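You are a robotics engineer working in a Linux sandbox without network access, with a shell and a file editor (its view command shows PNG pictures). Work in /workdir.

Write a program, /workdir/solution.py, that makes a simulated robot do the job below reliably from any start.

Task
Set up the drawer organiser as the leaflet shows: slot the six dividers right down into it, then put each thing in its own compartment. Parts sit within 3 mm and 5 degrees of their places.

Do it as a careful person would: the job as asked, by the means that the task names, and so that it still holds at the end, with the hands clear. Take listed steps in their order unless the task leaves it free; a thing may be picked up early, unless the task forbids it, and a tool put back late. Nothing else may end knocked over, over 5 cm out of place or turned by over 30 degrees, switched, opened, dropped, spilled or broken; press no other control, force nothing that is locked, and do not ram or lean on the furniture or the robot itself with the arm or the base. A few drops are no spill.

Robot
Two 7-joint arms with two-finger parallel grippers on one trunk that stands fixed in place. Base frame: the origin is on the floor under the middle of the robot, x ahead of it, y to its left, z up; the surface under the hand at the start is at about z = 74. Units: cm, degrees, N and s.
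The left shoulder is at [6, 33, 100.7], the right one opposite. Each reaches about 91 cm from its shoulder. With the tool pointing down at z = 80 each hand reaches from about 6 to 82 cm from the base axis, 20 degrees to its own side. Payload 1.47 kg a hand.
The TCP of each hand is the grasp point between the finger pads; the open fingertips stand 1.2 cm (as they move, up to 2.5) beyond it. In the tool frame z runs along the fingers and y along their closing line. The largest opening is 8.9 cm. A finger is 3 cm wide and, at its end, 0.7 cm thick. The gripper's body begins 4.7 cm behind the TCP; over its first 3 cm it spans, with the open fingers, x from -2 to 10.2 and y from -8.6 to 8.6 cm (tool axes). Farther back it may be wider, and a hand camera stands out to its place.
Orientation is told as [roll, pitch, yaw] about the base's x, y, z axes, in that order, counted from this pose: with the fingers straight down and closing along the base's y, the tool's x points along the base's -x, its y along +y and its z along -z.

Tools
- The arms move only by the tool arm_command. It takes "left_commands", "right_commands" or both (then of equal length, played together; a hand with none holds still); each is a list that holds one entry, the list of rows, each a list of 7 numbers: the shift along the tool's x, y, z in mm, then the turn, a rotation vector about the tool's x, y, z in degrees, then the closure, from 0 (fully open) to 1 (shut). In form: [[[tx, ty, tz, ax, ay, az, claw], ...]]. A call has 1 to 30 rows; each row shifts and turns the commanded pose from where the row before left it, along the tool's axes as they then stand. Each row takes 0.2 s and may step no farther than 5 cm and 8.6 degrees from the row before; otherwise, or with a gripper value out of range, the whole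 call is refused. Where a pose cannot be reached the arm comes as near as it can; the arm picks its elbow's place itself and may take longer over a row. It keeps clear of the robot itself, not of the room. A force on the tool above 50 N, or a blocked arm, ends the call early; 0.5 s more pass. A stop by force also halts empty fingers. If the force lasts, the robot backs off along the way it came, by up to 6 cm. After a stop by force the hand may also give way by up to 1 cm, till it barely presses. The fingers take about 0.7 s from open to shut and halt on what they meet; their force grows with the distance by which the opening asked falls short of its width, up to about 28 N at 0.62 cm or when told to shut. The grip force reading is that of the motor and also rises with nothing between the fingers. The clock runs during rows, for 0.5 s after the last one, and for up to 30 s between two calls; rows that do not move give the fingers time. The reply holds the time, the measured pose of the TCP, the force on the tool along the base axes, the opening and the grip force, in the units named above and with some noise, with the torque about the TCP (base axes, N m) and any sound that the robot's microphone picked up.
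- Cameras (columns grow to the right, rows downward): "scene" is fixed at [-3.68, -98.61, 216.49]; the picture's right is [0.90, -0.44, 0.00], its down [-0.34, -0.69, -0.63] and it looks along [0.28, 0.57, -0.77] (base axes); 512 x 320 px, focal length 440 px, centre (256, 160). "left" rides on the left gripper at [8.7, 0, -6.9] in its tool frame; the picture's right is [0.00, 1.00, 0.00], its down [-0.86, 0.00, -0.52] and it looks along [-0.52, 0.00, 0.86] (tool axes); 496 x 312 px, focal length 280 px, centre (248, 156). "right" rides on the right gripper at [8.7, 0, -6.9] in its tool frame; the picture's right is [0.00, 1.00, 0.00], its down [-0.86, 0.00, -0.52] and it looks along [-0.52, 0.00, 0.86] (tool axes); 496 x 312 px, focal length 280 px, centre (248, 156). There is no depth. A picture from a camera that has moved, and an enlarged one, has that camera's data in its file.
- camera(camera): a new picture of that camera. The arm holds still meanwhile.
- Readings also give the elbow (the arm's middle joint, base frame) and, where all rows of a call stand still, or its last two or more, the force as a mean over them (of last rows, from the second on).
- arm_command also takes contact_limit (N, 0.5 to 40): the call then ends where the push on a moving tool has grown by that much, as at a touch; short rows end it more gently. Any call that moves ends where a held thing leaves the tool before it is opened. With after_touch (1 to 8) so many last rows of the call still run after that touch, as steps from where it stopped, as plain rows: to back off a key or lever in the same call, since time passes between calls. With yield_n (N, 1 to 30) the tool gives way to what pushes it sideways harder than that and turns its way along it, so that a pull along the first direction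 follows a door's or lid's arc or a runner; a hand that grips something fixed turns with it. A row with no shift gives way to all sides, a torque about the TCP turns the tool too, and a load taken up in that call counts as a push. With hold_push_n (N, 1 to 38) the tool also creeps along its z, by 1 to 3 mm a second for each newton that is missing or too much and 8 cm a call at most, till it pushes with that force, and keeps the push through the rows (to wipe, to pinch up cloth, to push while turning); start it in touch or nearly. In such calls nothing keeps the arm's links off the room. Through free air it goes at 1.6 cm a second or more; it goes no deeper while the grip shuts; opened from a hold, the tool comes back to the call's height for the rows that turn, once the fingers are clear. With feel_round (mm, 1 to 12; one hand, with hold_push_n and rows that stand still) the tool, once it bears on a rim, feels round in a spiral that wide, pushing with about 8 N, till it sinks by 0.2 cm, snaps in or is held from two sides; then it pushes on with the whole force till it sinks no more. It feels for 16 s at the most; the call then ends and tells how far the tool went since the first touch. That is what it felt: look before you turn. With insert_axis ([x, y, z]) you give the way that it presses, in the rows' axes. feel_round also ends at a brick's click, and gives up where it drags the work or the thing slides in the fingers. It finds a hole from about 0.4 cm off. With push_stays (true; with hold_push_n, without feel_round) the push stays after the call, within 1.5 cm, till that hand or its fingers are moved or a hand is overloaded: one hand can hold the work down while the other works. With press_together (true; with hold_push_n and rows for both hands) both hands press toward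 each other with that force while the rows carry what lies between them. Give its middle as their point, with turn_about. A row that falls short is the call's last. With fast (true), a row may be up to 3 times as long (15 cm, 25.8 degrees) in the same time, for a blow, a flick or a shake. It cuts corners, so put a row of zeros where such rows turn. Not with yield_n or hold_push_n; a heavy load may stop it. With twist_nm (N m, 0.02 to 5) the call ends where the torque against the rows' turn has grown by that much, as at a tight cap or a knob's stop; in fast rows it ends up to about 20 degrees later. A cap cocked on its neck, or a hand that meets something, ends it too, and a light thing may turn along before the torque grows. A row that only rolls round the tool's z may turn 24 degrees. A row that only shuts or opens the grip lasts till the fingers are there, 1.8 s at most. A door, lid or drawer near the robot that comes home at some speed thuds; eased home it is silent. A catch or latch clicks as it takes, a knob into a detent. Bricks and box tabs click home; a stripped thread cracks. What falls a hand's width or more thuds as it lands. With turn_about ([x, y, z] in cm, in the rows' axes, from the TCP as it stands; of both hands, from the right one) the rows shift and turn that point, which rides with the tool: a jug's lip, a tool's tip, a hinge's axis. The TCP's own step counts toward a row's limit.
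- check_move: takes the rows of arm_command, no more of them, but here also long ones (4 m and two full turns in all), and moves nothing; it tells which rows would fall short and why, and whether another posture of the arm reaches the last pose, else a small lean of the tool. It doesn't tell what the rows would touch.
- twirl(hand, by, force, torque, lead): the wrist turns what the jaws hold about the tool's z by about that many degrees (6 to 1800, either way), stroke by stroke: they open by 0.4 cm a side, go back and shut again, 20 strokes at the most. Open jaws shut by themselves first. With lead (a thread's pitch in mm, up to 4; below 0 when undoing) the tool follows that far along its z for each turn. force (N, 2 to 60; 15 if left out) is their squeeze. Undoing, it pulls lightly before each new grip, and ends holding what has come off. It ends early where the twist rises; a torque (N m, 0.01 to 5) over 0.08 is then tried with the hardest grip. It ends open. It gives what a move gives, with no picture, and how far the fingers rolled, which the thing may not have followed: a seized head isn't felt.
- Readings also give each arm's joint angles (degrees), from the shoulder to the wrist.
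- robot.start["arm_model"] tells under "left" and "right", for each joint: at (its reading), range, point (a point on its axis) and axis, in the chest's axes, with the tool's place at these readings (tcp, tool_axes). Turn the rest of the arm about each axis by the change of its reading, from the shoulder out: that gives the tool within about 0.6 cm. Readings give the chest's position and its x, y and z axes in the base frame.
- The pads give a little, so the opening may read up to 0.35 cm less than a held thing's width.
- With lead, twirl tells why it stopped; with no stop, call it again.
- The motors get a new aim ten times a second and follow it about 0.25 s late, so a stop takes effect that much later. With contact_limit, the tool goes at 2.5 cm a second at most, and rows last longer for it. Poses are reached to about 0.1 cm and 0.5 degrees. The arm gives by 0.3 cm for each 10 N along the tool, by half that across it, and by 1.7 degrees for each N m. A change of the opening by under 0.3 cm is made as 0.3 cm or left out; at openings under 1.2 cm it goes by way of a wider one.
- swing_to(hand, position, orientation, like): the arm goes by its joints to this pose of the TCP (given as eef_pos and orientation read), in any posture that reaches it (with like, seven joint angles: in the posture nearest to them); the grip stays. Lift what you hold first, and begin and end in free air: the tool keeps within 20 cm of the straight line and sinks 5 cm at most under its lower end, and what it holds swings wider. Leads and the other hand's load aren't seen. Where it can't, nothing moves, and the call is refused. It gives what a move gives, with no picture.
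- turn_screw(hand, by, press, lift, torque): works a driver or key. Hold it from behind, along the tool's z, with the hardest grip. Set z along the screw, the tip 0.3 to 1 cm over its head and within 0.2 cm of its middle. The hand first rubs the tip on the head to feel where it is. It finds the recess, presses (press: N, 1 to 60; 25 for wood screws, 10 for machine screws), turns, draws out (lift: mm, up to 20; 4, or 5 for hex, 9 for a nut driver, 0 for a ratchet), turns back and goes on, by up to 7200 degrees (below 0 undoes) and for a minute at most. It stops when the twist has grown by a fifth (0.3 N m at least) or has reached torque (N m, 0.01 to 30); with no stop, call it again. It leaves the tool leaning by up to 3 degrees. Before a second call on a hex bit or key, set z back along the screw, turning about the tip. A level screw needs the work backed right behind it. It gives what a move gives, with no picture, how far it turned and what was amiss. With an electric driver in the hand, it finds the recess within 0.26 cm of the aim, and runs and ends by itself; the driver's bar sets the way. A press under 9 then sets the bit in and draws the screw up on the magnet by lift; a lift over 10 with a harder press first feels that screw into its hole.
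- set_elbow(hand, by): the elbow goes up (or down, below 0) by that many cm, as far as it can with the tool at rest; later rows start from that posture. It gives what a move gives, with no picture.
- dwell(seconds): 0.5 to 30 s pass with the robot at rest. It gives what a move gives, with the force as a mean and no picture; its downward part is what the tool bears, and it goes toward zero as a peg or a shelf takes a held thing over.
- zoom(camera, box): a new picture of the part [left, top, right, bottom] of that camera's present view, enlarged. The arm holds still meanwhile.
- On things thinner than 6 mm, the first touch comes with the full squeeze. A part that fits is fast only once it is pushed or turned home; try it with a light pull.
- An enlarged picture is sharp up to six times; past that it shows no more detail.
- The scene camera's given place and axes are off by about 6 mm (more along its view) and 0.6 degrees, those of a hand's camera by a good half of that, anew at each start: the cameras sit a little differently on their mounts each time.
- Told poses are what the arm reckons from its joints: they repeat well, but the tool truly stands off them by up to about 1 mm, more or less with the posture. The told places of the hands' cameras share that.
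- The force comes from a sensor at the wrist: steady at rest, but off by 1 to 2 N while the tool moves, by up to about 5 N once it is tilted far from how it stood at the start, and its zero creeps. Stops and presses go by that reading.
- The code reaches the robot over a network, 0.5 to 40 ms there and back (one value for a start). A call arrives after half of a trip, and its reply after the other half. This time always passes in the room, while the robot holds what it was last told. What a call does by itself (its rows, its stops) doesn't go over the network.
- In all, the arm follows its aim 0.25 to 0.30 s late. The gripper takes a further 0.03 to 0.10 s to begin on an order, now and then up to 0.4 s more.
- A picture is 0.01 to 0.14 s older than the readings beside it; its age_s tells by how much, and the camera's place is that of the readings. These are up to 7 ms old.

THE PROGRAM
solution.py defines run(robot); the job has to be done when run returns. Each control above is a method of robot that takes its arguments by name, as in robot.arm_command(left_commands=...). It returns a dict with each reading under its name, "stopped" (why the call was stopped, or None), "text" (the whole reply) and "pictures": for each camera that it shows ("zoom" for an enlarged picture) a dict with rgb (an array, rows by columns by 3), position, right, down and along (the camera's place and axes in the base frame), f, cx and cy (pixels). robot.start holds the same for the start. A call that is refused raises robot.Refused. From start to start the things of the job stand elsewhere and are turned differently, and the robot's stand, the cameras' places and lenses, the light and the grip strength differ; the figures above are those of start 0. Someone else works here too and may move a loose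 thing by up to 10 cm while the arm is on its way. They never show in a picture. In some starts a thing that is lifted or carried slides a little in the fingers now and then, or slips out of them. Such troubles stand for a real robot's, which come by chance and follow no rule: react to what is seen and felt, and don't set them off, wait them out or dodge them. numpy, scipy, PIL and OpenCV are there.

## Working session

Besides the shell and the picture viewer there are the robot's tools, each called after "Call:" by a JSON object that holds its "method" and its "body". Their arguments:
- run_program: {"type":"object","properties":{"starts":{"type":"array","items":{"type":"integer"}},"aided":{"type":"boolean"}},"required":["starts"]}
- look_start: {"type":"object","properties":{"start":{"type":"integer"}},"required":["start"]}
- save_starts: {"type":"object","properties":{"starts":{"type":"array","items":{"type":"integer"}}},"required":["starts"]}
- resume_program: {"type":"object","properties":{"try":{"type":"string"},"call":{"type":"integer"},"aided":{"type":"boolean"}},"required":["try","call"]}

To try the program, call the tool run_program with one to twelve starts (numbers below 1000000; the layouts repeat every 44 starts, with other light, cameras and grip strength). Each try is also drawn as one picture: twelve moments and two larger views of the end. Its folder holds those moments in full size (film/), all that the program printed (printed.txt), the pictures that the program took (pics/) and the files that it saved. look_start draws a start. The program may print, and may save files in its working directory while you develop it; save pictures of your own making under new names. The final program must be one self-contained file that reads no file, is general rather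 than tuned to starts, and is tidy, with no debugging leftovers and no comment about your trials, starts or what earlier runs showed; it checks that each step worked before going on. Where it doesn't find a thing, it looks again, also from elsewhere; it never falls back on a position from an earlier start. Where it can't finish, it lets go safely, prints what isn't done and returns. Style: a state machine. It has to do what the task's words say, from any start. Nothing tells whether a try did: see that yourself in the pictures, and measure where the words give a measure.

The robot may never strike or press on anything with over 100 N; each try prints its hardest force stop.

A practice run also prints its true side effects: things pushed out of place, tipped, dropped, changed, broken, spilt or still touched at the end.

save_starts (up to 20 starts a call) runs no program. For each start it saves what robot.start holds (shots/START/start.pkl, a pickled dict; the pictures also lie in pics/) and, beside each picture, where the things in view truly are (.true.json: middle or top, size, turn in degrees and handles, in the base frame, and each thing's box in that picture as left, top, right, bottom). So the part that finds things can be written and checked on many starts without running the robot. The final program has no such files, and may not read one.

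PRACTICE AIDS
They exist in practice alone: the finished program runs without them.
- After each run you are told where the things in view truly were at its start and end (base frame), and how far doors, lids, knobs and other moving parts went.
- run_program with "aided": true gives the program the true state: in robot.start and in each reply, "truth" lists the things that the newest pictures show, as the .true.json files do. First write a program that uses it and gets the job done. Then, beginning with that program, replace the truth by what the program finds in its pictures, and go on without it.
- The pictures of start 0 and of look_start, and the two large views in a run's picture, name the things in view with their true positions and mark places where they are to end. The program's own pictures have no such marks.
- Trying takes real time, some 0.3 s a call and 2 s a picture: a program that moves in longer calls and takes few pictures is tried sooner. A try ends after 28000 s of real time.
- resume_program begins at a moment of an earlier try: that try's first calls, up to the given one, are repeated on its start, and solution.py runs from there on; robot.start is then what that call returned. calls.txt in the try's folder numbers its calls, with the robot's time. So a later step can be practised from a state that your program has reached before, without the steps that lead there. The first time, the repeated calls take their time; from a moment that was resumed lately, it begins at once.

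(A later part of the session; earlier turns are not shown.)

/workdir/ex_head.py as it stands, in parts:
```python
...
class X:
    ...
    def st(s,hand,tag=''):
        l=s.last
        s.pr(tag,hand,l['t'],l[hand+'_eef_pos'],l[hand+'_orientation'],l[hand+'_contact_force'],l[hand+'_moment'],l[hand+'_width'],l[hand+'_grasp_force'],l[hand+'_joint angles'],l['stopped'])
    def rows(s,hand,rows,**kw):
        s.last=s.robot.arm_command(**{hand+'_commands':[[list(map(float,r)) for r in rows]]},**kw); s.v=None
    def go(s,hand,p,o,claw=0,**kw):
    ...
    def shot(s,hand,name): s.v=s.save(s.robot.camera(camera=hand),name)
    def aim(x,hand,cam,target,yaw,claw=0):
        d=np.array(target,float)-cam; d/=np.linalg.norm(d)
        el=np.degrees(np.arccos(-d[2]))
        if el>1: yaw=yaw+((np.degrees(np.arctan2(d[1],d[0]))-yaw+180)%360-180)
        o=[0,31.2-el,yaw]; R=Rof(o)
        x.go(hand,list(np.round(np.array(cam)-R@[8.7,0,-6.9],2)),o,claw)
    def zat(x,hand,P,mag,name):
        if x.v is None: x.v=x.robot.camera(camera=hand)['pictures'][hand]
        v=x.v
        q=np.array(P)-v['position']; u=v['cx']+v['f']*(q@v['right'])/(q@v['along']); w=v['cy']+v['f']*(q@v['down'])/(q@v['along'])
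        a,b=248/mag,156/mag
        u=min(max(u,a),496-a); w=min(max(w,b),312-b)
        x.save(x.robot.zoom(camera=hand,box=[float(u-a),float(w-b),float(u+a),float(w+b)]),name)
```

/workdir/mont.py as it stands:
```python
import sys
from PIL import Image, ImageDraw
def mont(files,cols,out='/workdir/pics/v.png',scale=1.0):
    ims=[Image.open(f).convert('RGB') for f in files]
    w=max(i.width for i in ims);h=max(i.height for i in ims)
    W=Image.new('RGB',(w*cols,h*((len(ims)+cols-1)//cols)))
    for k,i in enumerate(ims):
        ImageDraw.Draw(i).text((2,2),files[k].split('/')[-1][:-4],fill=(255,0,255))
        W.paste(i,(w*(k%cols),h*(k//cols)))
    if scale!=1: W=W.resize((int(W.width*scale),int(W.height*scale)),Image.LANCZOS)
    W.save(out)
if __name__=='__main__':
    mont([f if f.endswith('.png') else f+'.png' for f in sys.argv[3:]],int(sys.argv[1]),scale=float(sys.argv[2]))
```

View /workdir/pics/v.png

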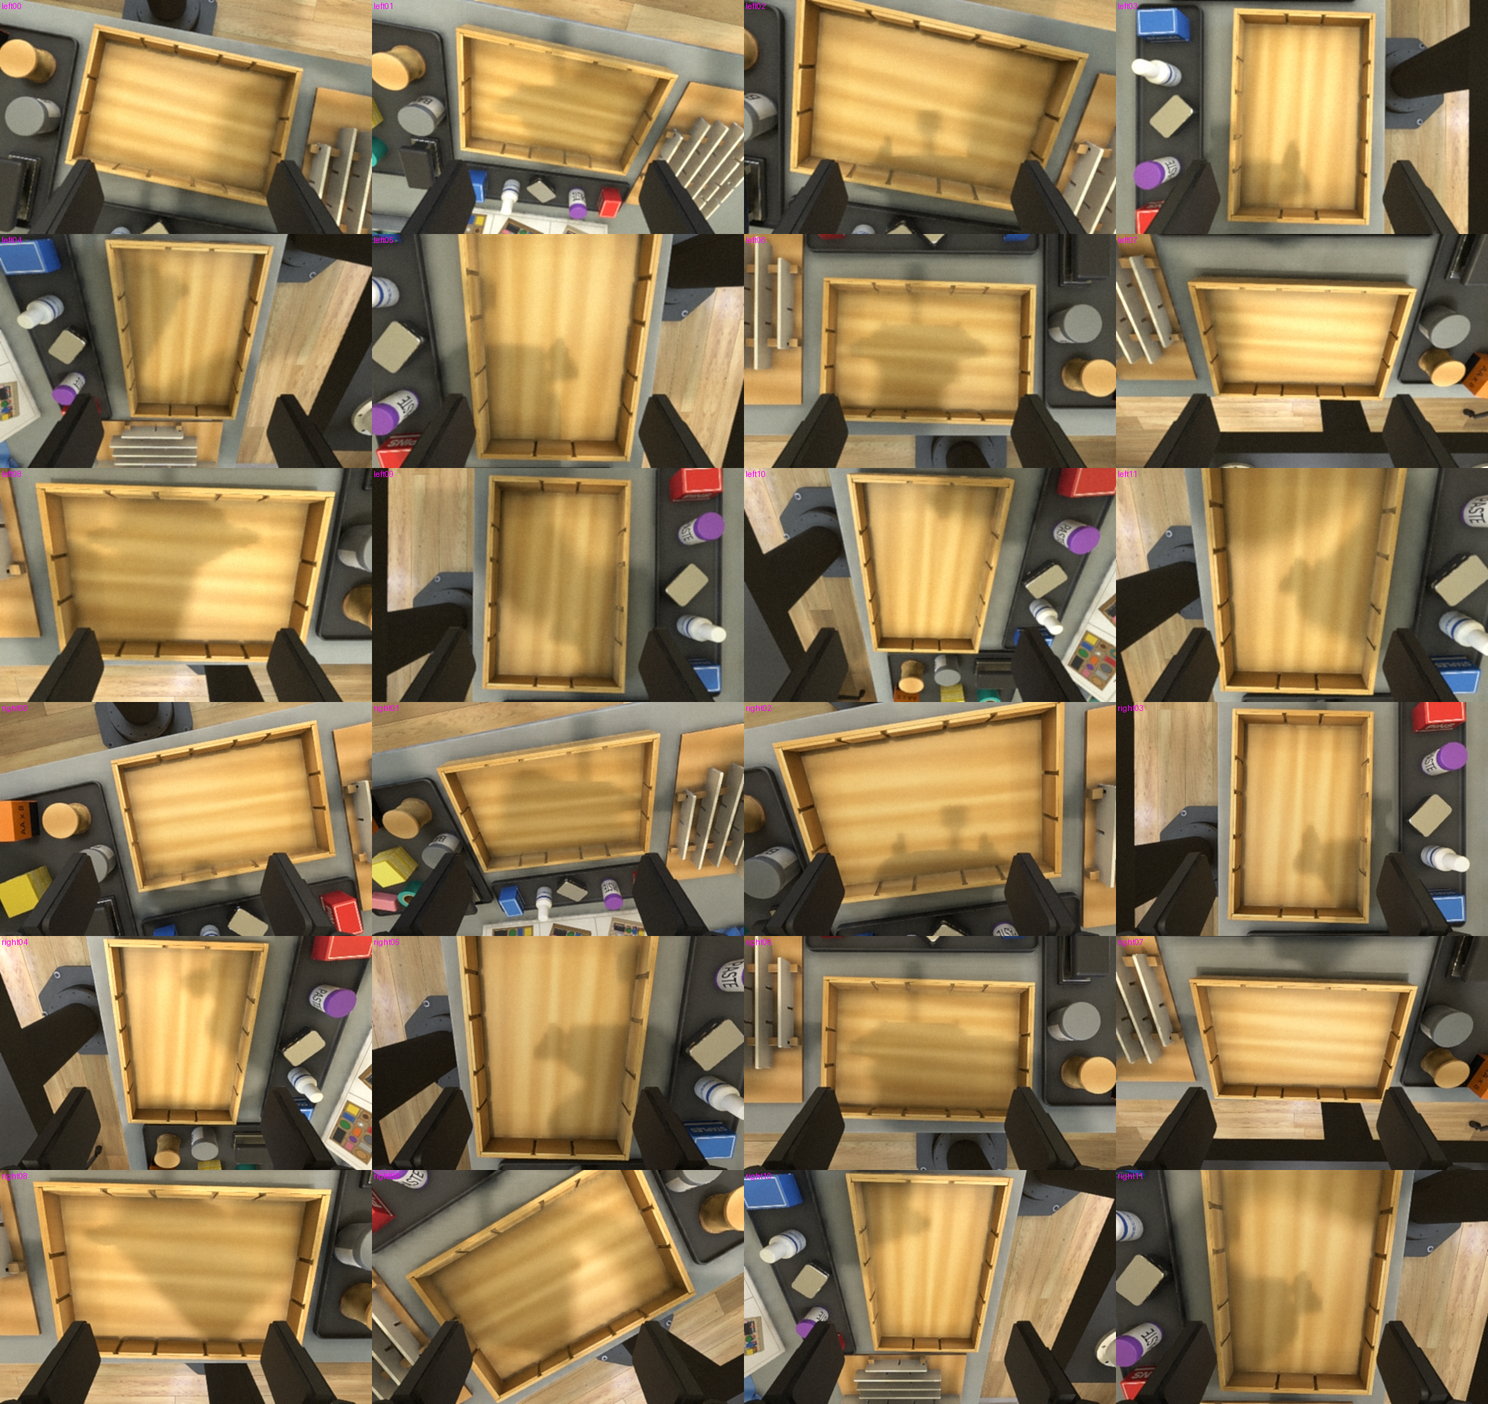

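```bash
cd /workdir
cat > cal1.py <<'E'
import numpy as np, pickle, cv2, sys
from scipy.optimize import least_squares
from scipy.spatial.transform import Rotation as Rot
from scipy.ndimage import map_coordinates, gaussian_filter1d
def proj(v,P,c):
    R=np.array([v['right'],v['down'],v['along']]).T
    p=v['position']+R@c[:3]; R=R@Rot.from_rotvec(c[3:6],degrees=True).as_matrix()
    q=(P-p)@R; xy=q[...,:2]/q[...,2:]
    xy=xy*(1+c[6]+c[7]*(xy**2).sum(-1,keepdims=True))
    return xy*v['f']+[v['cx']-.5,v['cy']-.5]
def W(o,L):
    a=np.radians(o[2]); c,s=np.cos(a),np.sin(a)
    return np.stack([o[0]+c*L[...,0]-s*L[...,1],o[1]+s*L[...,0]+c*L[...,1],L[...,2]],-1)
L=[];N=[]
for s in (-1,1):
    for t in np.arange(-14,14.1,.5): L.append([t,10*s,77.57]);N.append([0,s,0])
    for t in np.arange(-9,9.1,.5): L.append([15*s,t,77.57]);N.append([s,0,0])
L=np.array(L);N=np.array(N,float)
def measure(v,c,o,rng):
    P=W(o,L); Nw=W(o,L+N)-P
    ok=((v['position']-P)*Nw).sum(1)<-1
    u=proj(v,P,c); Tw=np.cross(Nw,[0,0,1]); t=proj(v,P+.1*Tw,c)-u; t/=np.linalg.norm(t,axis=1,keepdims=True)
    n=np.stack([t[:,1],-t[:,0]],1); n*=np.sign(((proj(v,P+.1*Nw,c)-u)*n).sum(1))[:,None]
    s=np.arange(-rng,rng+.01,.25)
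    S=u[:,None,None]+n[:,None,None]*s[None,:,None,None]+t[:,None,None]*np.arange(-2,3)[None,None,:,None]
    im=v['rgb'].astype(float)
    F=im[...,0]
    pr=map_coordinates(F,[S[...,1],S[...,0]],order=1,cval=np.nan).mean(2)
    g=-gaussian_filter1d(pr,2.5,axis=1,order=1)*4
    ok&=np.isfinite(g).all(1); g=np.nan_to_num(g)
    k=np.clip(g.argmax(1),1,len(s)-2); i=np.arange(len(k))
    a,b,cc=g[i,k-1],g[i,k],g[i,k+1]
    d=s[k]+.25*.5*(a-cc)/np.minimum(a-2*b+cc,-1e-6)
    m=u+n*d[:,None]
    ok&=(b>12)&(abs(d)<rng-.5)&~((m[:,1]>190)&(abs(m[:,0]-248)>95))
    return np.where(ok)[0],m[ok],n[ok]
d=sys.argv[1]; o0=np.array(eval(sys.argv[2]),float)
for h in ('left','right'):
    V=[pickle.load(open(f'{d}/{h}{k:02d}.pkl','rb')) for k in range(12)]
    for free in (0,1):
        x=np.r_[np.zeros(8),o0,0]
        for rng in (9,5,3,2.5):
            M=[measure(v,x[:8],x[8:11],rng) for v in V]
            def res(x,sep=False):
                r=[((m-proj(v,W(x[8:11],L[i]),x[:8]))*n).sum(1)-x[11] for v,(i,m,n) in zip(V,M)]
                return r if sep else np.concatenate(r+[x[6:8]*(1e5 if not free else 0)])
            x=least_squares(res,x,loss='cauchy',f_scale=rng/8).x
        r=res(x,True)
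        print(h,np.round(x,3),'mad',np.round(np.median(abs(np.concatenate(r))),3))
    for v,(i,m,n) in zip(V,M):
        f=lambda o:((m-proj(v,W(o,L[i]),x[:8]))*n).sum(1)-x[11]
        s=least_squares(f,x[8:11],loss='cauchy',f_scale=.3)
        print('   ',len(i),np.round(s.x-x[8:11],3),np.round(np.median(abs(s.fun)),3))
E
python3 cal1.py runs/006_start1 "[47.7,16.5,-91]"
```

```text
left [-1.0200e-01 -8.2000e-02  4.5300e-01 -2.0600e-01  4.0400e-01 -5.1500e-01
  0.0000e+00  0.0000e+00  4.7668e+01  1.6493e+01 -9.1119e+01  3.2900e-01] mad 0.181
left [-1.0000e-01 -8.2000e-02  4.1100e-01 -2.0700e-01  3.9900e-01 -5.0000e-01
  2.0000e-03  1.0000e-03  4.7668e+01  1.6492e+01 -9.1135e+01  2.4300e-01] mad 0.186
    150 [-0.002 -0.054 -0.047] 0.067
    110 [0.036 0.016 0.051] 0.077
    132 [ 0.02  -0.067 -0.027] 0.162
    167 [-0.017 -0.061 -0.081] 0.154
    150 [-0.015  0.081  0.03 ] 0.073
    94 [-0.005 -0.015 -0.079] 0.092
    148 [-0.006  0.029  0.072] 0.201
    78 [-0.12   0.003  0.029] 0.06
    135 [0.009 0.015 0.035] 0.082
    168 [0.004 0.028 0.074] 0.097
    151 [ 0.004 -0.093 -0.032] 0.107
    96 [-0.004 -0.05   0.036] 0.104
right [  0.278   0.276   0.204  -0.309   0.114  -0.941   0.      0.     47.754
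  16.532 -90.429   0.173] mad 0.185
right [ 2.6400e-01  2.7000e-01  7.8000e-02 -3.2500e-01  1.4100e-01 -1.0080e+00
  9.0000e-03 -2.0000e-03  4.7754e+01  1.6528e+01 -9.0355e+01 -2.2600e-01] mad 0.171
    164 [ 0.027 -0.006  0.007] 0.205
    111 [-0.006  0.005  0.087] 0.142
    135 [-0.004 -0.025 -0.068] 0.073
    168 [0.013 0.018 0.046] 0.111
    151 [-0.028 -0.023 -0.045] 0.217
    97 [0.004 0.016 0.012] 0.076
    150 [ 0.011 -0.029  0.024] 0.094
    93 [ 0.156 -0.126 -0.193] 0.27
    145 [-0.009  0.029 -0.004] 0.107
    135 [0.006 0.075 0.033] 0.136
    151 [-0.016  0.029 -0.032] 0.092
    97 [-0.001 -0.006  0.007] 0.079
```

```bash
cd /workdir
cat ex_head.py > solution.py; cat >> solution.py <<'E'
def run(robot):
    x=X(robot)
    T={t['name']:t for t in robot.start['truth']}
    C=np.array(T['drawer organiser']['centre']); C[2]=77.6
    x.go('right',[40,-30,108],[0,0,-30])
    h='left'
    rng=np.random.default_rng(0)
    for k in range(8):
        p=C+[0,0,8]+rng.uniform(-3,3,3); o=[0,0,90+90*(k//4)+rng.uniform(-3,3)]
        if k==0: x.go(h,p,o)
        x.go(h,p,o)
        for hop in ([3,3,-8,1.5,1.5,1.5],[-5,5,-10,0,0,1.5],[0,0,-15,0,0,0]):
            hop=np.array(hop,float); r=Rot.from_rotvec(hop[3:],degrees=True).as_matrix()
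            x.rows(h,[list(hop)+[0],[0]*7,[0]*7,list(-r.T@hop[:3])+list(-hop[3:])+[0],[0]*7]); x.st(h,'   hop')
    x.go(h,C+[0,0,8],[0,0,90]); x.shot(h,'f0')
    x.zat(h,C+[4,0,9],2.2,'f0a'); x.zat(h,C+[-4,0,9],2.2,'f0b')
    x.go(h,C+[0,0,8],[0,0,90],0.5); x.go(h,C+[0,0,8],[0,0,90],0.5); x.shot(h,'f1')
    x.go(h,C+[0,0,8],[0,0,90],0)
    # short divider from the side
    P=np.array(T['short divider']['centre'])
    x.aim(h,P+[0,-14,14],P,90); x.zat(h,P,2,'short')
    x.go(h,[40,35,105],[0,0,90])
    h='right'
    for n,yaws in (('hole punch',(-90,-180,-270,-30)),('address stamp',(-270,-180)),('correction fluid bottle',(-20,)),('paste pot',(-20,)),('paper clip tub',(-270,)),('block rubber',(-180,))):
        P=np.array(T[n]['centre'])
        for yaw in yaws:
            a=np.radians(yaw); e=np.radians(52); d=30
            if n=='hole punch' and yaw==-180: e=np.radians(25)
            x.go(h,[*x.last['right_eef_pos'][:2],104],[0,0,(yaw+ (x.last['right_orientation'][2]-360)%-360)/2])
            x.aim(h,P-d*np.array([np.sin(e)*np.cos(a),np.sin(e)*np.sin(a),-np.cos(e)]),P,yaw); x.zat(h,P,4,n.split()[-1]+str(-yaw))
            if n=='correction fluid bottle': x.zat(h,P+[0,7,-1],4,'tin'); x.zat(h,P+[0,-7,-1],4,'staples')
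            if n=='block rubber': x.zat(h,P+[-1.5,8.4,0],4,'tape')
            if n=='hole punch' and yaw==-30: x.zat(h,P+[-8,0,0],4,'bands')
            if n=='paper clip tub': x.zat(h,P+[0,20,0],4,'twine')
E
```

```text
(no output)
```

Call:
{"method": "run_program", "body": {"starts": [1], "aided": true}}

```text
start 1: the program ran to its end; ended at 128 s after 91 calls; force stops 0; side effects: none; picture: runs/007_start1/film.png
truly, at the start (base frame, cm): drawer organiser middle [47.7, 16.5, 75.8], turned -91.0 degrees; long divider middle [54.5, 53.5, 76.0], turned 0.0 degrees; long divider middle [54.5, 50.3, 76.0], turned 0.0 degrees; cross divider middle [54.5, 47.1, 76.0], turned 0.0 degrees; cross divider middle [54.5, 43.9, 76.0], turned 0.0 degrees; cross divider middle [54.5, 40.7, 76.0], turned 0.0 degrees; short divider middle [54.5, 37.5, 76.0], turned 0.0 degrees; memo cube middle [53.7, -16.0, 76.5], turned -81.0 degrees; staple box middle [68.0, 3.3, 76.1], turned -87.0 degrees; paper clip tub middle [44.3, -25.2, 76.4], turned -90.0 degrees; hole punch middle [62.8, -6.2, 76.6], turned 0.0 degrees; address stamp middle [54.0, -25.2, 77.3], turned -70.0 degrees; correction fluid bottle middle [68.0, 10.3, 77.7], turned -90.0 degrees; battery carton middle [42.7, -14.3, 77.0], turned 169.0 degrees; paste pot middle [68.0, 24.3, 77.0], turned -90.0 degrees; block rubber middle [63.8, -24.8, 75.4], turned -115.0 degrees
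truly, at the end (base frame, cm): drawer organiser middle [47.7, 16.5, 75.8], turned -91.0 degrees; long divider middle [54.5, 53.5, 76.0], turned 0.0 degrees; long divider middle [54.5, 50.3, 76.0], turned 0.0 degrees; cross divider middle [54.5, 47.1, 76.0], turned 0.0 degrees; cross divider middle [54.5, 43.9, 76.0], turned 0.0 degrees; cross divider middle [54.5, 40.7, 76.0], turned 0.0 degrees; short divider middle [54.5, 37.5, 76.0], turned 0.0 degrees; memo cube middle [53.7, -16.0, 76.5], turned -81.0 degrees; staple box middle [68.0, 3.3, 76.1], turned -87.0 degrees; paper clip tub middle [44.3, -25.2, 76.4], turned -90.0 degrees; hole punch middle [62.8, -6.2, 76.6], turned 0.0 degrees; address stamp middle [54.0, -25.2, 77.3], turned -70.0 degrees; correction fluid bottle middle [68.0, 10.3, 77.7], turned -90.0 degrees; battery carton middle [42.7, -14.3, 77.0], turned 169.0 degrees; paste pot middle [68.0, 24.3, 77.0], turned -90.0 degrees; block rubber middle [63.8, -24.8, 75.4], turned -115.0 degrees
```

```bash
cd /workdir/runs/007_start1; python3 - <<'E'
import re,numpy as np
out=''
for l in open('log.txt').readlines()[2:35]:
    a=[eval(s) for s in re.findall(r'\[[^\]]*\]',l)]
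    if l.startswith('go'): p,o=np.array(a[0]),np.array(a[1]); a=a[2:]; out+='\n'
    out+=f'{np.round((a[0]-p)*10,1)} {np.round((a[1]-o+180)%360-180,1)} | '
print(out)
E
python3 ../../mont.py 4 0.8 f0 f0a f0b f1 short punch90 punch180 punch270 punch30 bands stamp270 stamp180 bottle20 tin staples pot20 tub270 twine rubber180 tape
```

```text
[ 0.   0.1 -0.1] [ 0.1  0.  -0.1] | [ 0.1 -0.5  0.3] [0. 0. 0.] | [ 0.2 -0.7  0.2] [-0.1  0.1  0.1] | [-0.5  0.3  0.5] [-0.1  0.1  0.1] | 
[ 0.5 -0.3  0.1] [-0.1 -0.4 -0.1] | [ 0.9 -0.7 -0.1] [ 0.  -0.2  0.2] | [ 0.6  0.  -0.8] [ 0.1 -0.2  0.1] | [ 0.3 -0.3 -0.3] [ 0.1 -0.2  0.1] | 
[ 0.  -0.5  0.1] [-0.2  0.1 -0.1] | [-0.2 -0.9  0.1] [-0.4  0.1 -0.2] | [ 0.3 -0.3 -0.1] [-0.1  0.1 -0.1] | [-0.1  0.  -0.2] [-0.1  0.1 -0.1] | 
[ 0.1 -0.5  0. ] [-0.1  0.1  0. ] | [ 0.5 -0.4  0.3] [-0.3  0.   0. ] | [ 0.2 -0.6  0.2] [ 0.2  0.1 -0.1] | [0.5 0.  0.5] [ 0.2  0.1 -0.1] | 
[-0.2 -0.7 -0.2] [0.1 0.1 0. ] | [-0.2  0.2 -0.5] [0.  0.4 0.2] | [-0.2 -0.3  0.4] [0.  0.5 0.2] | [ 0.  -0.6 -0.5] [-0.2  0.2  0.1] | 
[0.1 0.1 0. ] [0.2 0.1 0.1] | [-0.1  0.1 -0.1] [0.1 0.2 0.1] | [0.  0.5 0.2] [ 0.1  0.  -0.1] | [ 0.  -0.5  0.6] [ 0.1  0.  -0.1] | 
[-0.6  0.5 -0.9] [ 0.   0.1 -0.1] | [-0.2  0.5  0. ] [0.  0.1 0.2] | [ 0.1  0.7 -0.5] [ 0.1  0.1 -0.1] | [ 0.   0.5 -0.5] [-0.1 -0.1  0.3] | 
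[-0.2  0.6 -0.1] [ 0.4  0.  -0.1] | [0.1 0.2 0. ] [ 0.   0.4 -0.3] | [-0.4  0.1  0. ] [ 0.   0.1 -0.1] | [0.1 0.4 0.4] [ 0.   0.1 -0.1] | 
[-0.2 -0.3 -1.1] [ 0.1  0.  -0.1] | 
```

View /workdir/pics/v.png

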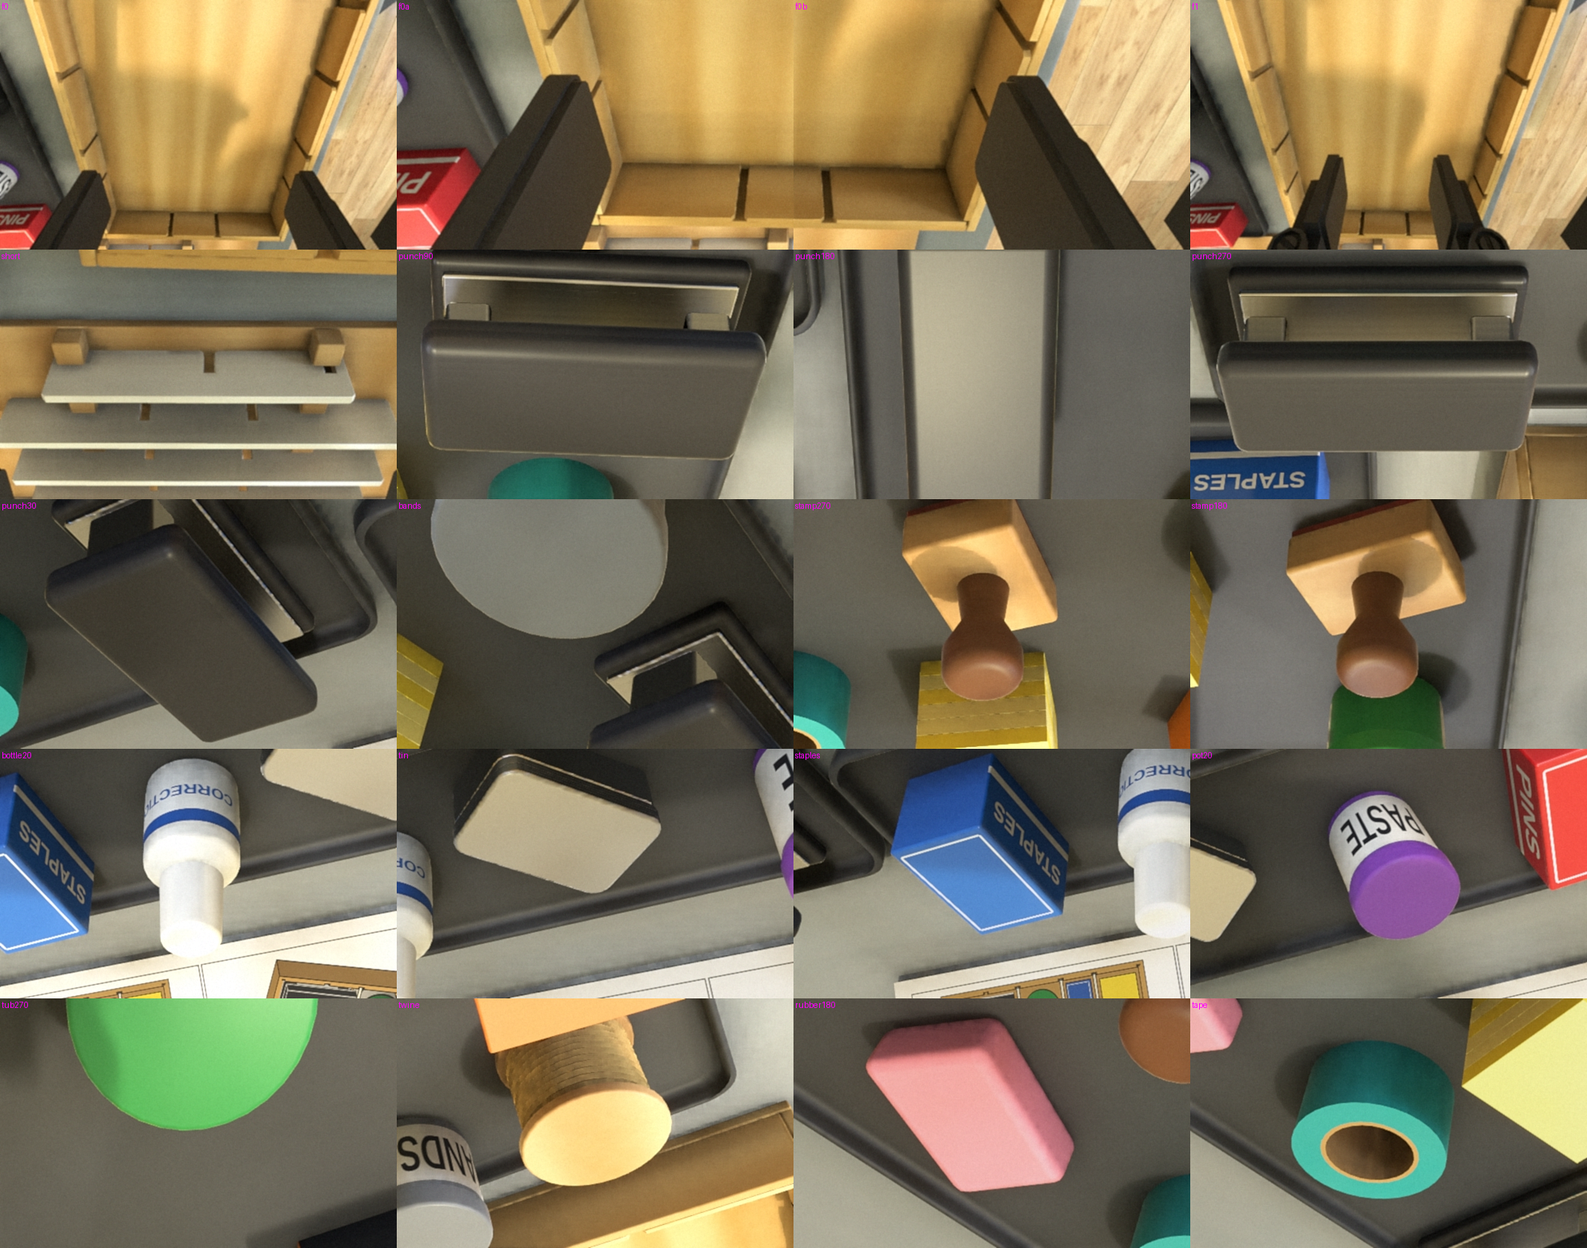

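```bash
cd /workdir
cat > ov.py <<'E'
import numpy as np, pickle, cv2
from scipy.spatial.transform import Rotation as Rot
CL=np.array([-.102,-.082,.453,-.206,.404,-.515]); CR=np.array([.278,.276,.204,-.309,.114,-.6])
def cam(v,c):
    R=np.array([v['right'],v['down'],v['along']]).T
    return v['position']+R@c[:3], R@Rot.from_rotvec(c[3:6],degrees=True).as_matrix()
def proj(v,P,c):
    p,R=cam(v,c); q=(P-p)@R
    return q[...,:2]/q[...,2:]*v['f']+[v['cx']-.5,v['cy']-.5]
def ortho(v,c,O,A,B,ra,rb,ppc):
    a=np.arange(ra[0],ra[1],1/ppc); b=np.arange(rb[0],rb[1],1/ppc)
    P=np.array(O)+a[None,:,None]*np.array(A)+b[:,None,None]*np.array(B)
    u=proj(v,P,c).astype(np.float32)
    im=cv2.remap(v['rgb'],u[...,0],u[...,1],cv2.INTER_CUBIC)
    return im,a,b
def grid(im,a,b,step=1):
    im=im.copy()
    for t in np.arange(np.ceil(a[0]/step)*step,a[-1],step):
        k=int(round((t-a[0])/(a[1]-a[0]))); im[::4,min(k,len(a)-1)]=(0,255,255); cv2.putText(im,f'{t:g}',(k+1,10),0,.33,(255,0,255))
    for t in np.arange(np.ceil(b[0]/step)*step,b[-1],step):
        k=int(round((t-b[0])/(b[1]-b[0]))); im[min(k,len(b)-1),::4]=(0,255,255); cv2.putText(im,f'{t:g}',(1,k-1),0,.33,(255,0,255))
    return im
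def tool(v):
    R=np.array([v['right'],v['down'],v['along']]).T
    s,c=np.sin(np.radians(31.2)),np.cos(np.radians(31.2))
    M=np.array([[0,1,0],[-c,0,-s],[-s,0,c]]).T
    T=R@M.T
    return v['position']-T@[8.7,0,-6.9],T
def tile(ims,cols,out='/workdir/pics/v.png'):
    h=max(i.shape[0] for i in ims);w=max(i.shape[1] for i in ims)
    W=np.zeros((h*((len(ims)+cols-1)//cols),w*cols,3),np.uint8)
    for k,i in enumerate(ims): W[h*(k//cols):h*(k//cols)+i.shape[0],w*(k%cols):w*(k%cols)+i.shape[1]]=i
    cv2.imwrite(out,W[...,::-1])
L=lambda n:pickle.load(open(n+'.pkl','rb'))
E
python3 - <<'E'
from ov import *
import glob
# camera mount as told
R0=np.diag([-1.,1,-1]); A=[];B=[]
for f in glob.glob('runs/006_start1/*.pkl'):
    v=pickle.load(open(f,'rb')); h='left' if 'left' in f else 'right'; l=v['last']
    T=Rot.from_euler('xyz',l[h+'_orientation'],degrees=True).as_matrix()@R0
    A.append(T.T@(v['position']-l[h+'_eef_pos'])); B.append(np.r_[T.T@v['along'],T.T@v['right']])
print(np.mean(A,0),np.std(A,0),np.mean(B,0),np.std(B,0),np.degrees(np.arctan2(-np.mean(B,0)[0],np.mean(B,0)[2])))
d='runs/007_start1/'
ims=[]
for n,sg in (('f0a',-1),('f0b',1),('f1',1)):
    v=L(d+n); p,T=tool(v); w=v['last']['left_width']; print(w)
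    v['rgb']=(255*(v['rgb']/255.)**.5).astype(np.uint8)
    ims.append(grid(*ortho(v,CL,p+T[:,1]*sg*w/2,T[:,0],T[:,2],(-2.5,3),(-2.5,3),80),.5))
for n,sg in (('f0a',-1),('f0b',1),('f1',1)):
    v=L(d+n); p,T=tool(v); w=v['last']['left_width']
    v['rgb']=(255*(v['rgb']/255.)**.5).astype(np.uint8)
    ims.append(grid(*ortho(v,CL,p+T[:,1]*sg*w/2+T[:,0]*1.45,T[:,1]*sg,T[:,2],(-2.5,3),(-2.5,3),80),.5))
tile(ims,3)
E
```

```text
[ 8.67630549e+00 -1.00443940e-03 -6.92812027e+00] [0.03943796 0.03718069 0.03594569] [-5.17149822e-01  2.35309472e-04  8.55898859e-01  1.17382451e-03
  1.00000512e+00  4.21527826e-04] [6.24675801e-04 8.34120423e-04 3.76412830e-04 5.75418813e-04
 1.72999083e-05 8.49825596e-04] 31.14114304491814
8.88
8.88
4.48
```

View /workdir/pics/v.png

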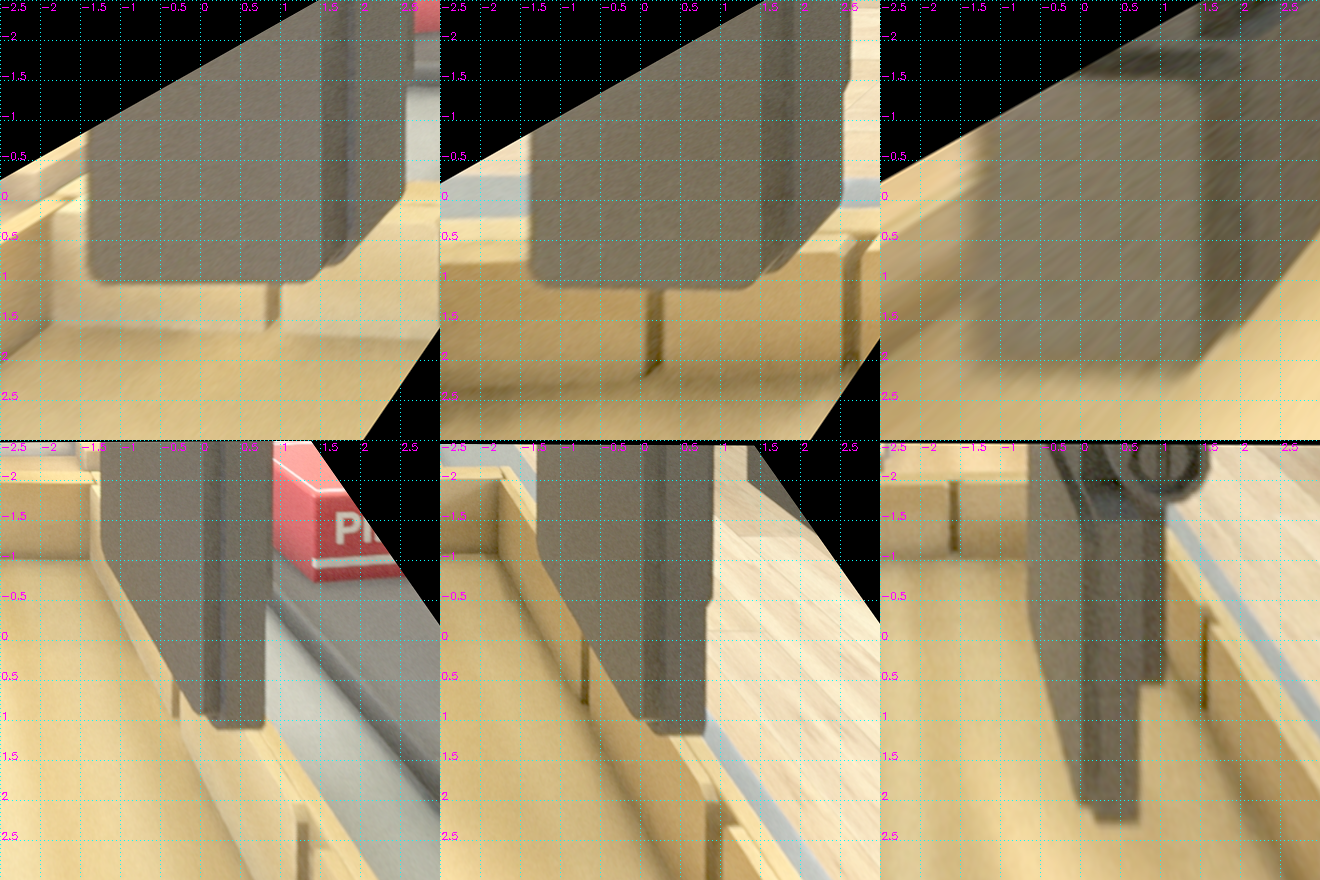

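```bash
cd /workdir; python3 - <<'E'
from ov import *
import glob
np.set_printoptions(precision=2,suppress=True,linewidth=150)
R0=np.diag([-1.,1,-1])
fs=sorted(glob.glob('runs/006_start1/left*.pkl'))+sorted(glob.glob('runs/007_start1/f*.pkl'))
for f in fs:
    v=pickle.load(open(f,'rb')); h='left'; l=v['last']
    T=Rot.from_euler('xyz',l[h+'_orientation'],degrees=True).as_matrix()@R0
    e=v['position']-l[h+'_eef_pos']-T@[8.676,0,-6.928]
    print(f[-10:],e,T.T@e,l[h+'_orientation'])
for s in range(6):
    d=pickle.load(open(f'shots/{s}/start.pkl','rb'))
    for h in ('left','right'):
        v=d['pictures'][h];T=Rot.from_euler('xyz',d[h+'_orientation'],degrees=True).as_matrix()@R0
        print(s,h,T.T@(v['position']-d[h+'_eef_pos']),T.T@v['along'],v['f'])
print([ (pickle.load(open(f'shots/{s}/start.pkl','rb'))['pictures']['left']['f']) for s in range(20)])
d='runs/007_start1/'
ims=[]
v=L(d+'short'); ims.append(grid(*ortho(v,CL,[54.5,37.3,77.4],[1,0,0],[0,0,-1],(-10,10),(-1,7),37),1))
v=L(d+'short'); ims.append(grid(*ortho(v,CL,[54.5,40.5,77.4],[1,0,0],[0,0,-1],(-10,10),(-1,7),37),1))
def side(n,P,c=CR):
    v=L(d+n); a=np.array(v['right'])*[1,1,0]; a/=np.linalg.norm(a)
    return grid(*ortho(v,c,P,a,[0,0,-1],(-3.3,3.3),(-7.5,.5),37),1)
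ims.append(np.hstack([side('stamp270',[54,-25.2,74.4]),side('stamp180',[54,-25.2,74.4]),side('bottle20',[68,10.3,74.4])]))
top=lambda n,P,r:grid(*ortho(L(d+n),CR,P,[1,0,0],[0,1,0],(-r,r),(-4,4),37),1)
ims.append(np.hstack([top('punch90',[62.8,-6.2,78.8],6),top('tape',[62.3,-16.4,77.4],4)]))
ims.append(np.hstack([top('punch270',[62.8,-6.2,78.8],6),top('stamp270',[54,-25.2,76.1],4)]))
ims.append(np.hstack([top('punch270',[62.8,-6.2,75.3],6),top('stamp180',[54,-25.2,76.1],4)]))
tile(ims,2)
E
```

```text
left00.pkl [-0.02 -0.02  0.04] [ 0.04 -0.02 -0.02] [0.0, 31.2, 10.3]
left01.pkl [ 0.01 -0.06  0.02] [-0.   -0.06 -0.02] [-0.2, 0.2, 10.0]
left02.pkl [-0.01 -0.04  0.07] [ 0.04 -0.04 -0.06] [0.1, 16.3, 9.9]
left03.pkl [-0.03 -0.05  0.02] [0.05 0.03 0.01] [0.0, 31.2, 90.0]
left04.pkl [-0.01 -0.04  0.04] [ 0.04  0.01 -0.04] [-0.2, 0.3, 90.2]
left05.pkl [-0.04 -0.05  0.05] [ 0.06  0.04 -0.03] [0.3, 16.1, 89.9]
left06.pkl [ 0.01 -0.03  0.04] [ 0.03  0.03 -0.03] [0.2, 31.5, -179.8]
left07.pkl [-0.04 -0.03  0.01] [-0.04  0.03 -0.01] [-0.1, 0.2, 179.9]
left08.pkl [-0.01 -0.04  0.01] [-0.01  0.04 -0.01] [0.3, 16.0, 179.8]
left09.pkl [ 0.   -0.08  0.03] [-0.05  0.   -0.06] [-0.1, 31.4, -89.8]
left10.pkl [-0.   -0.07  0.02] [-0.07 -0.   -0.02] [0.1, 0.5, -90.1]
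left11.pkl [-0.01 -0.02  0.03] [-0.01 -0.01 -0.04] [0.0, 15.7, -89.9]
rt1/f0.pkl [ 0.   -0.05  0.04] [ 0.05 -0.   -0.04] [0.1, 0.0, 89.9]
t1/f0a.pkl [ 0.   -0.05  0.03] [ 0.05 -0.   -0.03] [0.1, 0.0, 89.9]
t1/f0b.pkl [ 0.   -0.05  0.03] [ 0.05 -0.   -0.03] [0.1, 0.0, 89.9]
rt1/f1.pkl [-0.01 -0.03  0.02] [ 0.03  0.01 -0.02] [0.1, 0.0, 90.0]
0 left [ 8.65  0.01 -7.01] [-0.52  0.    0.86] 279.9
0 right [ 8.72  0.02 -6.91] [-0.52  0.    0.86] 279.9
1 left [ 8.68 -0.04 -6.96] [-0.52  0.    0.86] 279.9
1 right [ 8.7   0.04 -6.9 ] [-0.52  0.    0.86] 279.9
2 left [ 8.68  0.03 -6.96] [-0.52  0.    0.86] 279.9
2 right [ 8.65 -0.06 -6.91] [-0.52 -0.    0.86] 279.9
3 left [ 8.68 -0.06 -6.95] [-0.52 -0.    0.86] 279.9
3 right [ 8.72  0.03 -6.9 ] [-0.52 -0.    0.86] 279.9
4 left [ 8.7   0.01 -6.97] [-0.52 -0.    0.86] 279.9
4 right [ 8.61  0.01 -6.87] [-0.52 -0.    0.86] 279.9
5 left [ 8.62 -0.01 -6.98] [-0.52 -0.    0.86] 279.9
5 right [ 8.72 -0.02 -6.9 ] [-0.52 -0.    0.86] 279.9
[279.9, 279.9, 279.9, 279.9, 279.9, 279.9, 279.9, 279.9, 279.9, 279.9, 279.9, 279.9, 279.9, 279.9, 279.9, 279.9, 279.9, 279.9, 279.9, 279.9]
```

View /workdir/pics/v.png

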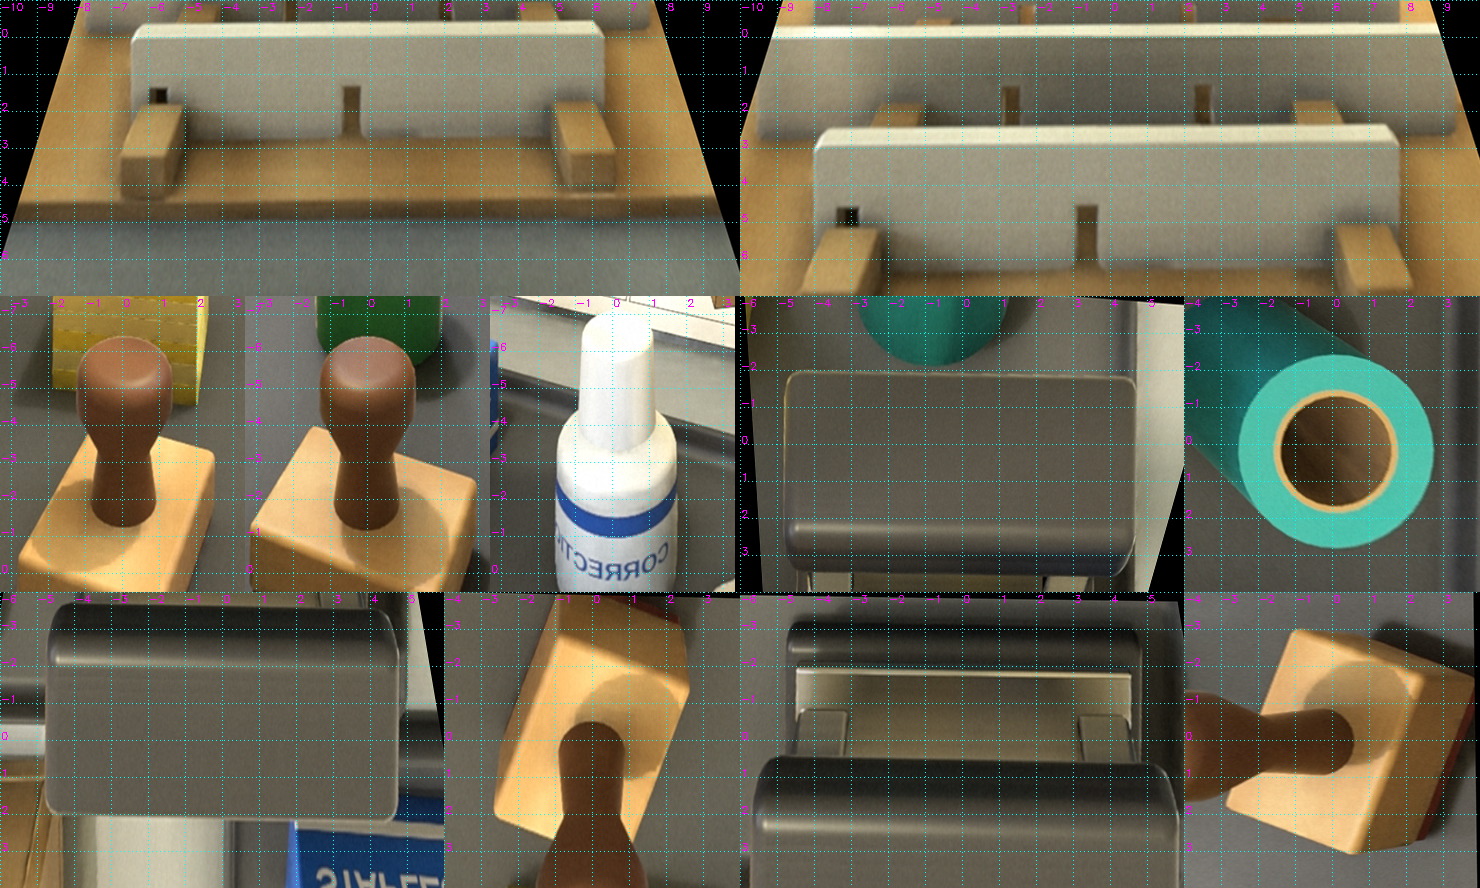

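```bash
cd /workdir
mkdir -p src; cat > src/a_head.py <<'E'
"""Set up the drawer organiser as its leaflet shows: six dividers, then fourteen things.

Units are cm, degrees and N. A pose is a 4x4 matrix. Every part is known by its shape; the hand
cameras find it by its colour and outline, and the same outline fit tells how it lies in the fingers
and how it sits in the organiser. A state machine takes the parts in the leaflet's order.
"""
import itertools
from dataclasses import dataclass, field

import cv2
import numpy as np
from scipy.ndimage import gaussian_filter1d
from scipy.optimize import least_squares
from scipy.spatial import ConvexHull
from scipy.spatial.transform import Rotation


# ---------------------------------------------------------------- poses

def pose(at=(0, 0, 0), yaw=0.0, pitch=0.0, roll=0.0):
    out = np.eye(4)
    out[:3, :3] = Rotation.from_euler('xyz', [roll, pitch, yaw], degrees=True).as_matrix()
    out[:3, 3] = at
    return out


def twist(six):
    """The pose of a shift (first three numbers) and a rotation vector (last three)."""
    out = pose(six[:3])
    out[:3, :3] = Rotation.from_rotvec(six[3:6], degrees=True).as_matrix()
    return out


def inv(frame):
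    return np.linalg.inv(frame)


def put(frame, points):
    return np.asarray(points, float) @ frame[:3, :3].T + frame[:3, 3]


def yaw_of(frame):
    return float(np.degrees(np.arctan2(frame[1, 0], frame[0, 0])))


def tilt_of(frame):
    return float(np.degrees(np.arccos(np.clip(frame[2, 2], -1, 1))))


def wrap(angle, period=360.0):
    return (angle + period / 2) % period - period / 2


def heading(angle):
    return np.array([np.cos(np.radians(angle)), np.sin(np.radians(angle)), 0.0])


def norm(vector):
    return float(np.linalg.norm(vector))


UP = np.array([0.0, 0.0, 1.0])
FINGERS_DOWN = np.diag([-1.0, 1.0, -1.0, 1.0])

E
cat > tail_collect.py <<'E'

import pickle
class H:
    def __init__(s,robot,name): s.robot=robot; s.name=name; s.q=np.r_[robot.start[name+'_eef_pos'],0,0]; s.last=robot.start
    def go(s,q):
        q=np.array(q,float); l=s.last; n=s.name
        o=l[n+'_orientation']; T=pose(l[n+'_eef_pos'],o[2],o[1],o[0])@FINGERS_DOWN
        k=int(max(norm(q[:3]-s.q[:3])/4,norm(q[3:]-s.q[3:])/7.5))+1
        rows=[]
        for i in range(1,k+1):
            w=s.q+(q-s.q)*i/k; N=pose(w[:3],w[3],w[4])@FINGERS_DOWN; D=inv(T)@N; T=N
            rows.append([*map(float,D[:3,3]*10),*map(float,Rotation.from_matrix(D[:3,:3]).as_rotvec(degrees=True)),0])
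        rows+=[[0]*7]*2
        for i in range(0,len(rows),30): s.last=s.robot.arm_command(**{n+'_commands':[rows[i:i+30]]})
        s.q=q; l=s.last
        e=norm(np.array(l[n+'_eef_pos'])-q[:3])
        print(n,np.round(q,1),round(e,2),l[n+'_joint angles'],l['stopped'],file=LOG)
    def reach(s,q):
        T=pose(q[:3],q[3],q[4])@FINGERS_DOWN; c=put(T,[0,0,-24.7]); d=np.array([6,33 if s.name=='left' else -33,100.7])-c
        a=d@T[:3,2]; return np.hypot(a,np.sqrt(d@d-a*a)-7.6)
    def look(s,tag,cam,yaw,el,zoom=None):
        cam=np.array(cam,float)
        while True:
            T=pose((0,0,0),yaw,31.14-el)@FINGERS_DOWN; q=np.r_[cam-put(T,[8.676,0,-6.928]),yaw,31.14-el]
            if s.reach(q)<63: break
            d=np.array([6,33 if s.name=='left' else -33,100.7])-cam; cam+=d/norm(d)*[1,1,0]
        s.go(q); r=s.robot.camera(camera=s.name)
        REC.append(dict(r['pictures'][s.name],tag=tag,hand=s.name,tcp=s.last[s.name+'_eef_pos'],width=s.last[s.name+'_width'],truth=r['truth']))
def run(robot):
    global REC,LOG
    REC=[]; LOG=open('log.txt','w')
    L,R=H(robot,'left'),H(robot,'right')
    T={t['name']:t for t in robot.start['truth']}
    C=np.array(T['drawer organiser']['centre']); C[2]=77.6
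    R.go([32,-45,105,-90,0]); L.go([40,30,105,90,0])
    L.look('over',[54,18,118],180,5)
    L.look('cal',C+[2,0,24],180,11); L.look('cal',C+[0,9,20],270,28); L.look('cal',C+[0,-9,20],90,28); L.look('cal',C+[0,0,32],90,5); L.look('cal',C+[-7,0,22],25,25)
    L.look('back',C+[14,10,28],90,10)
    L.look('back',C+[21,6,28],180,8)
    D=np.array(T['cross divider']['centre']); D[2]=77.4
    L.look('rack',D+[4,3,30],180,12); L.look('rackc',D+[12.2,0,19],180,31.14); L.look('rackl',D+[17.5,9.6,23],180,31.14)
    L.go([32,48,105,90,0])
    R.look('over',[54,-20,118],-180,5)
    R.look('cal',C+[2,0,24],-180,11); R.look('cal',C+[0,-9,20],-270,28); R.look('cal',C+[0,9,20],-90,28); R.look('cal',C+[0,0,32],-90,5);R.look('cal',C+[-7,0,22],-10,25)
    R.look('tray',C+[-4,-31,29],-20,15); R.look('tray',C+[5,-26,29],-90,12); R.look('back',C+[21,-10,28],-180,8); R.look('tray',C+[10,-31,29],-180,12)
    T={t['name']:t for r in REC for t in r['truth']}
    for n,yaw in (('hole punch',-90),('address stamp',-140),('rubber band tub',-180),('block rubber',-60)):
        if n in T: R.look('near '+n,np.array(T[n]['centre'])-heading(yaw)*8.7+[0,0,19],yaw,31.14)
    pickle.dump(REC,open('rec.pkl','wb'))
E
cat src/a_head.py tail_collect.py > solution.py
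```

```text
(no output)
```

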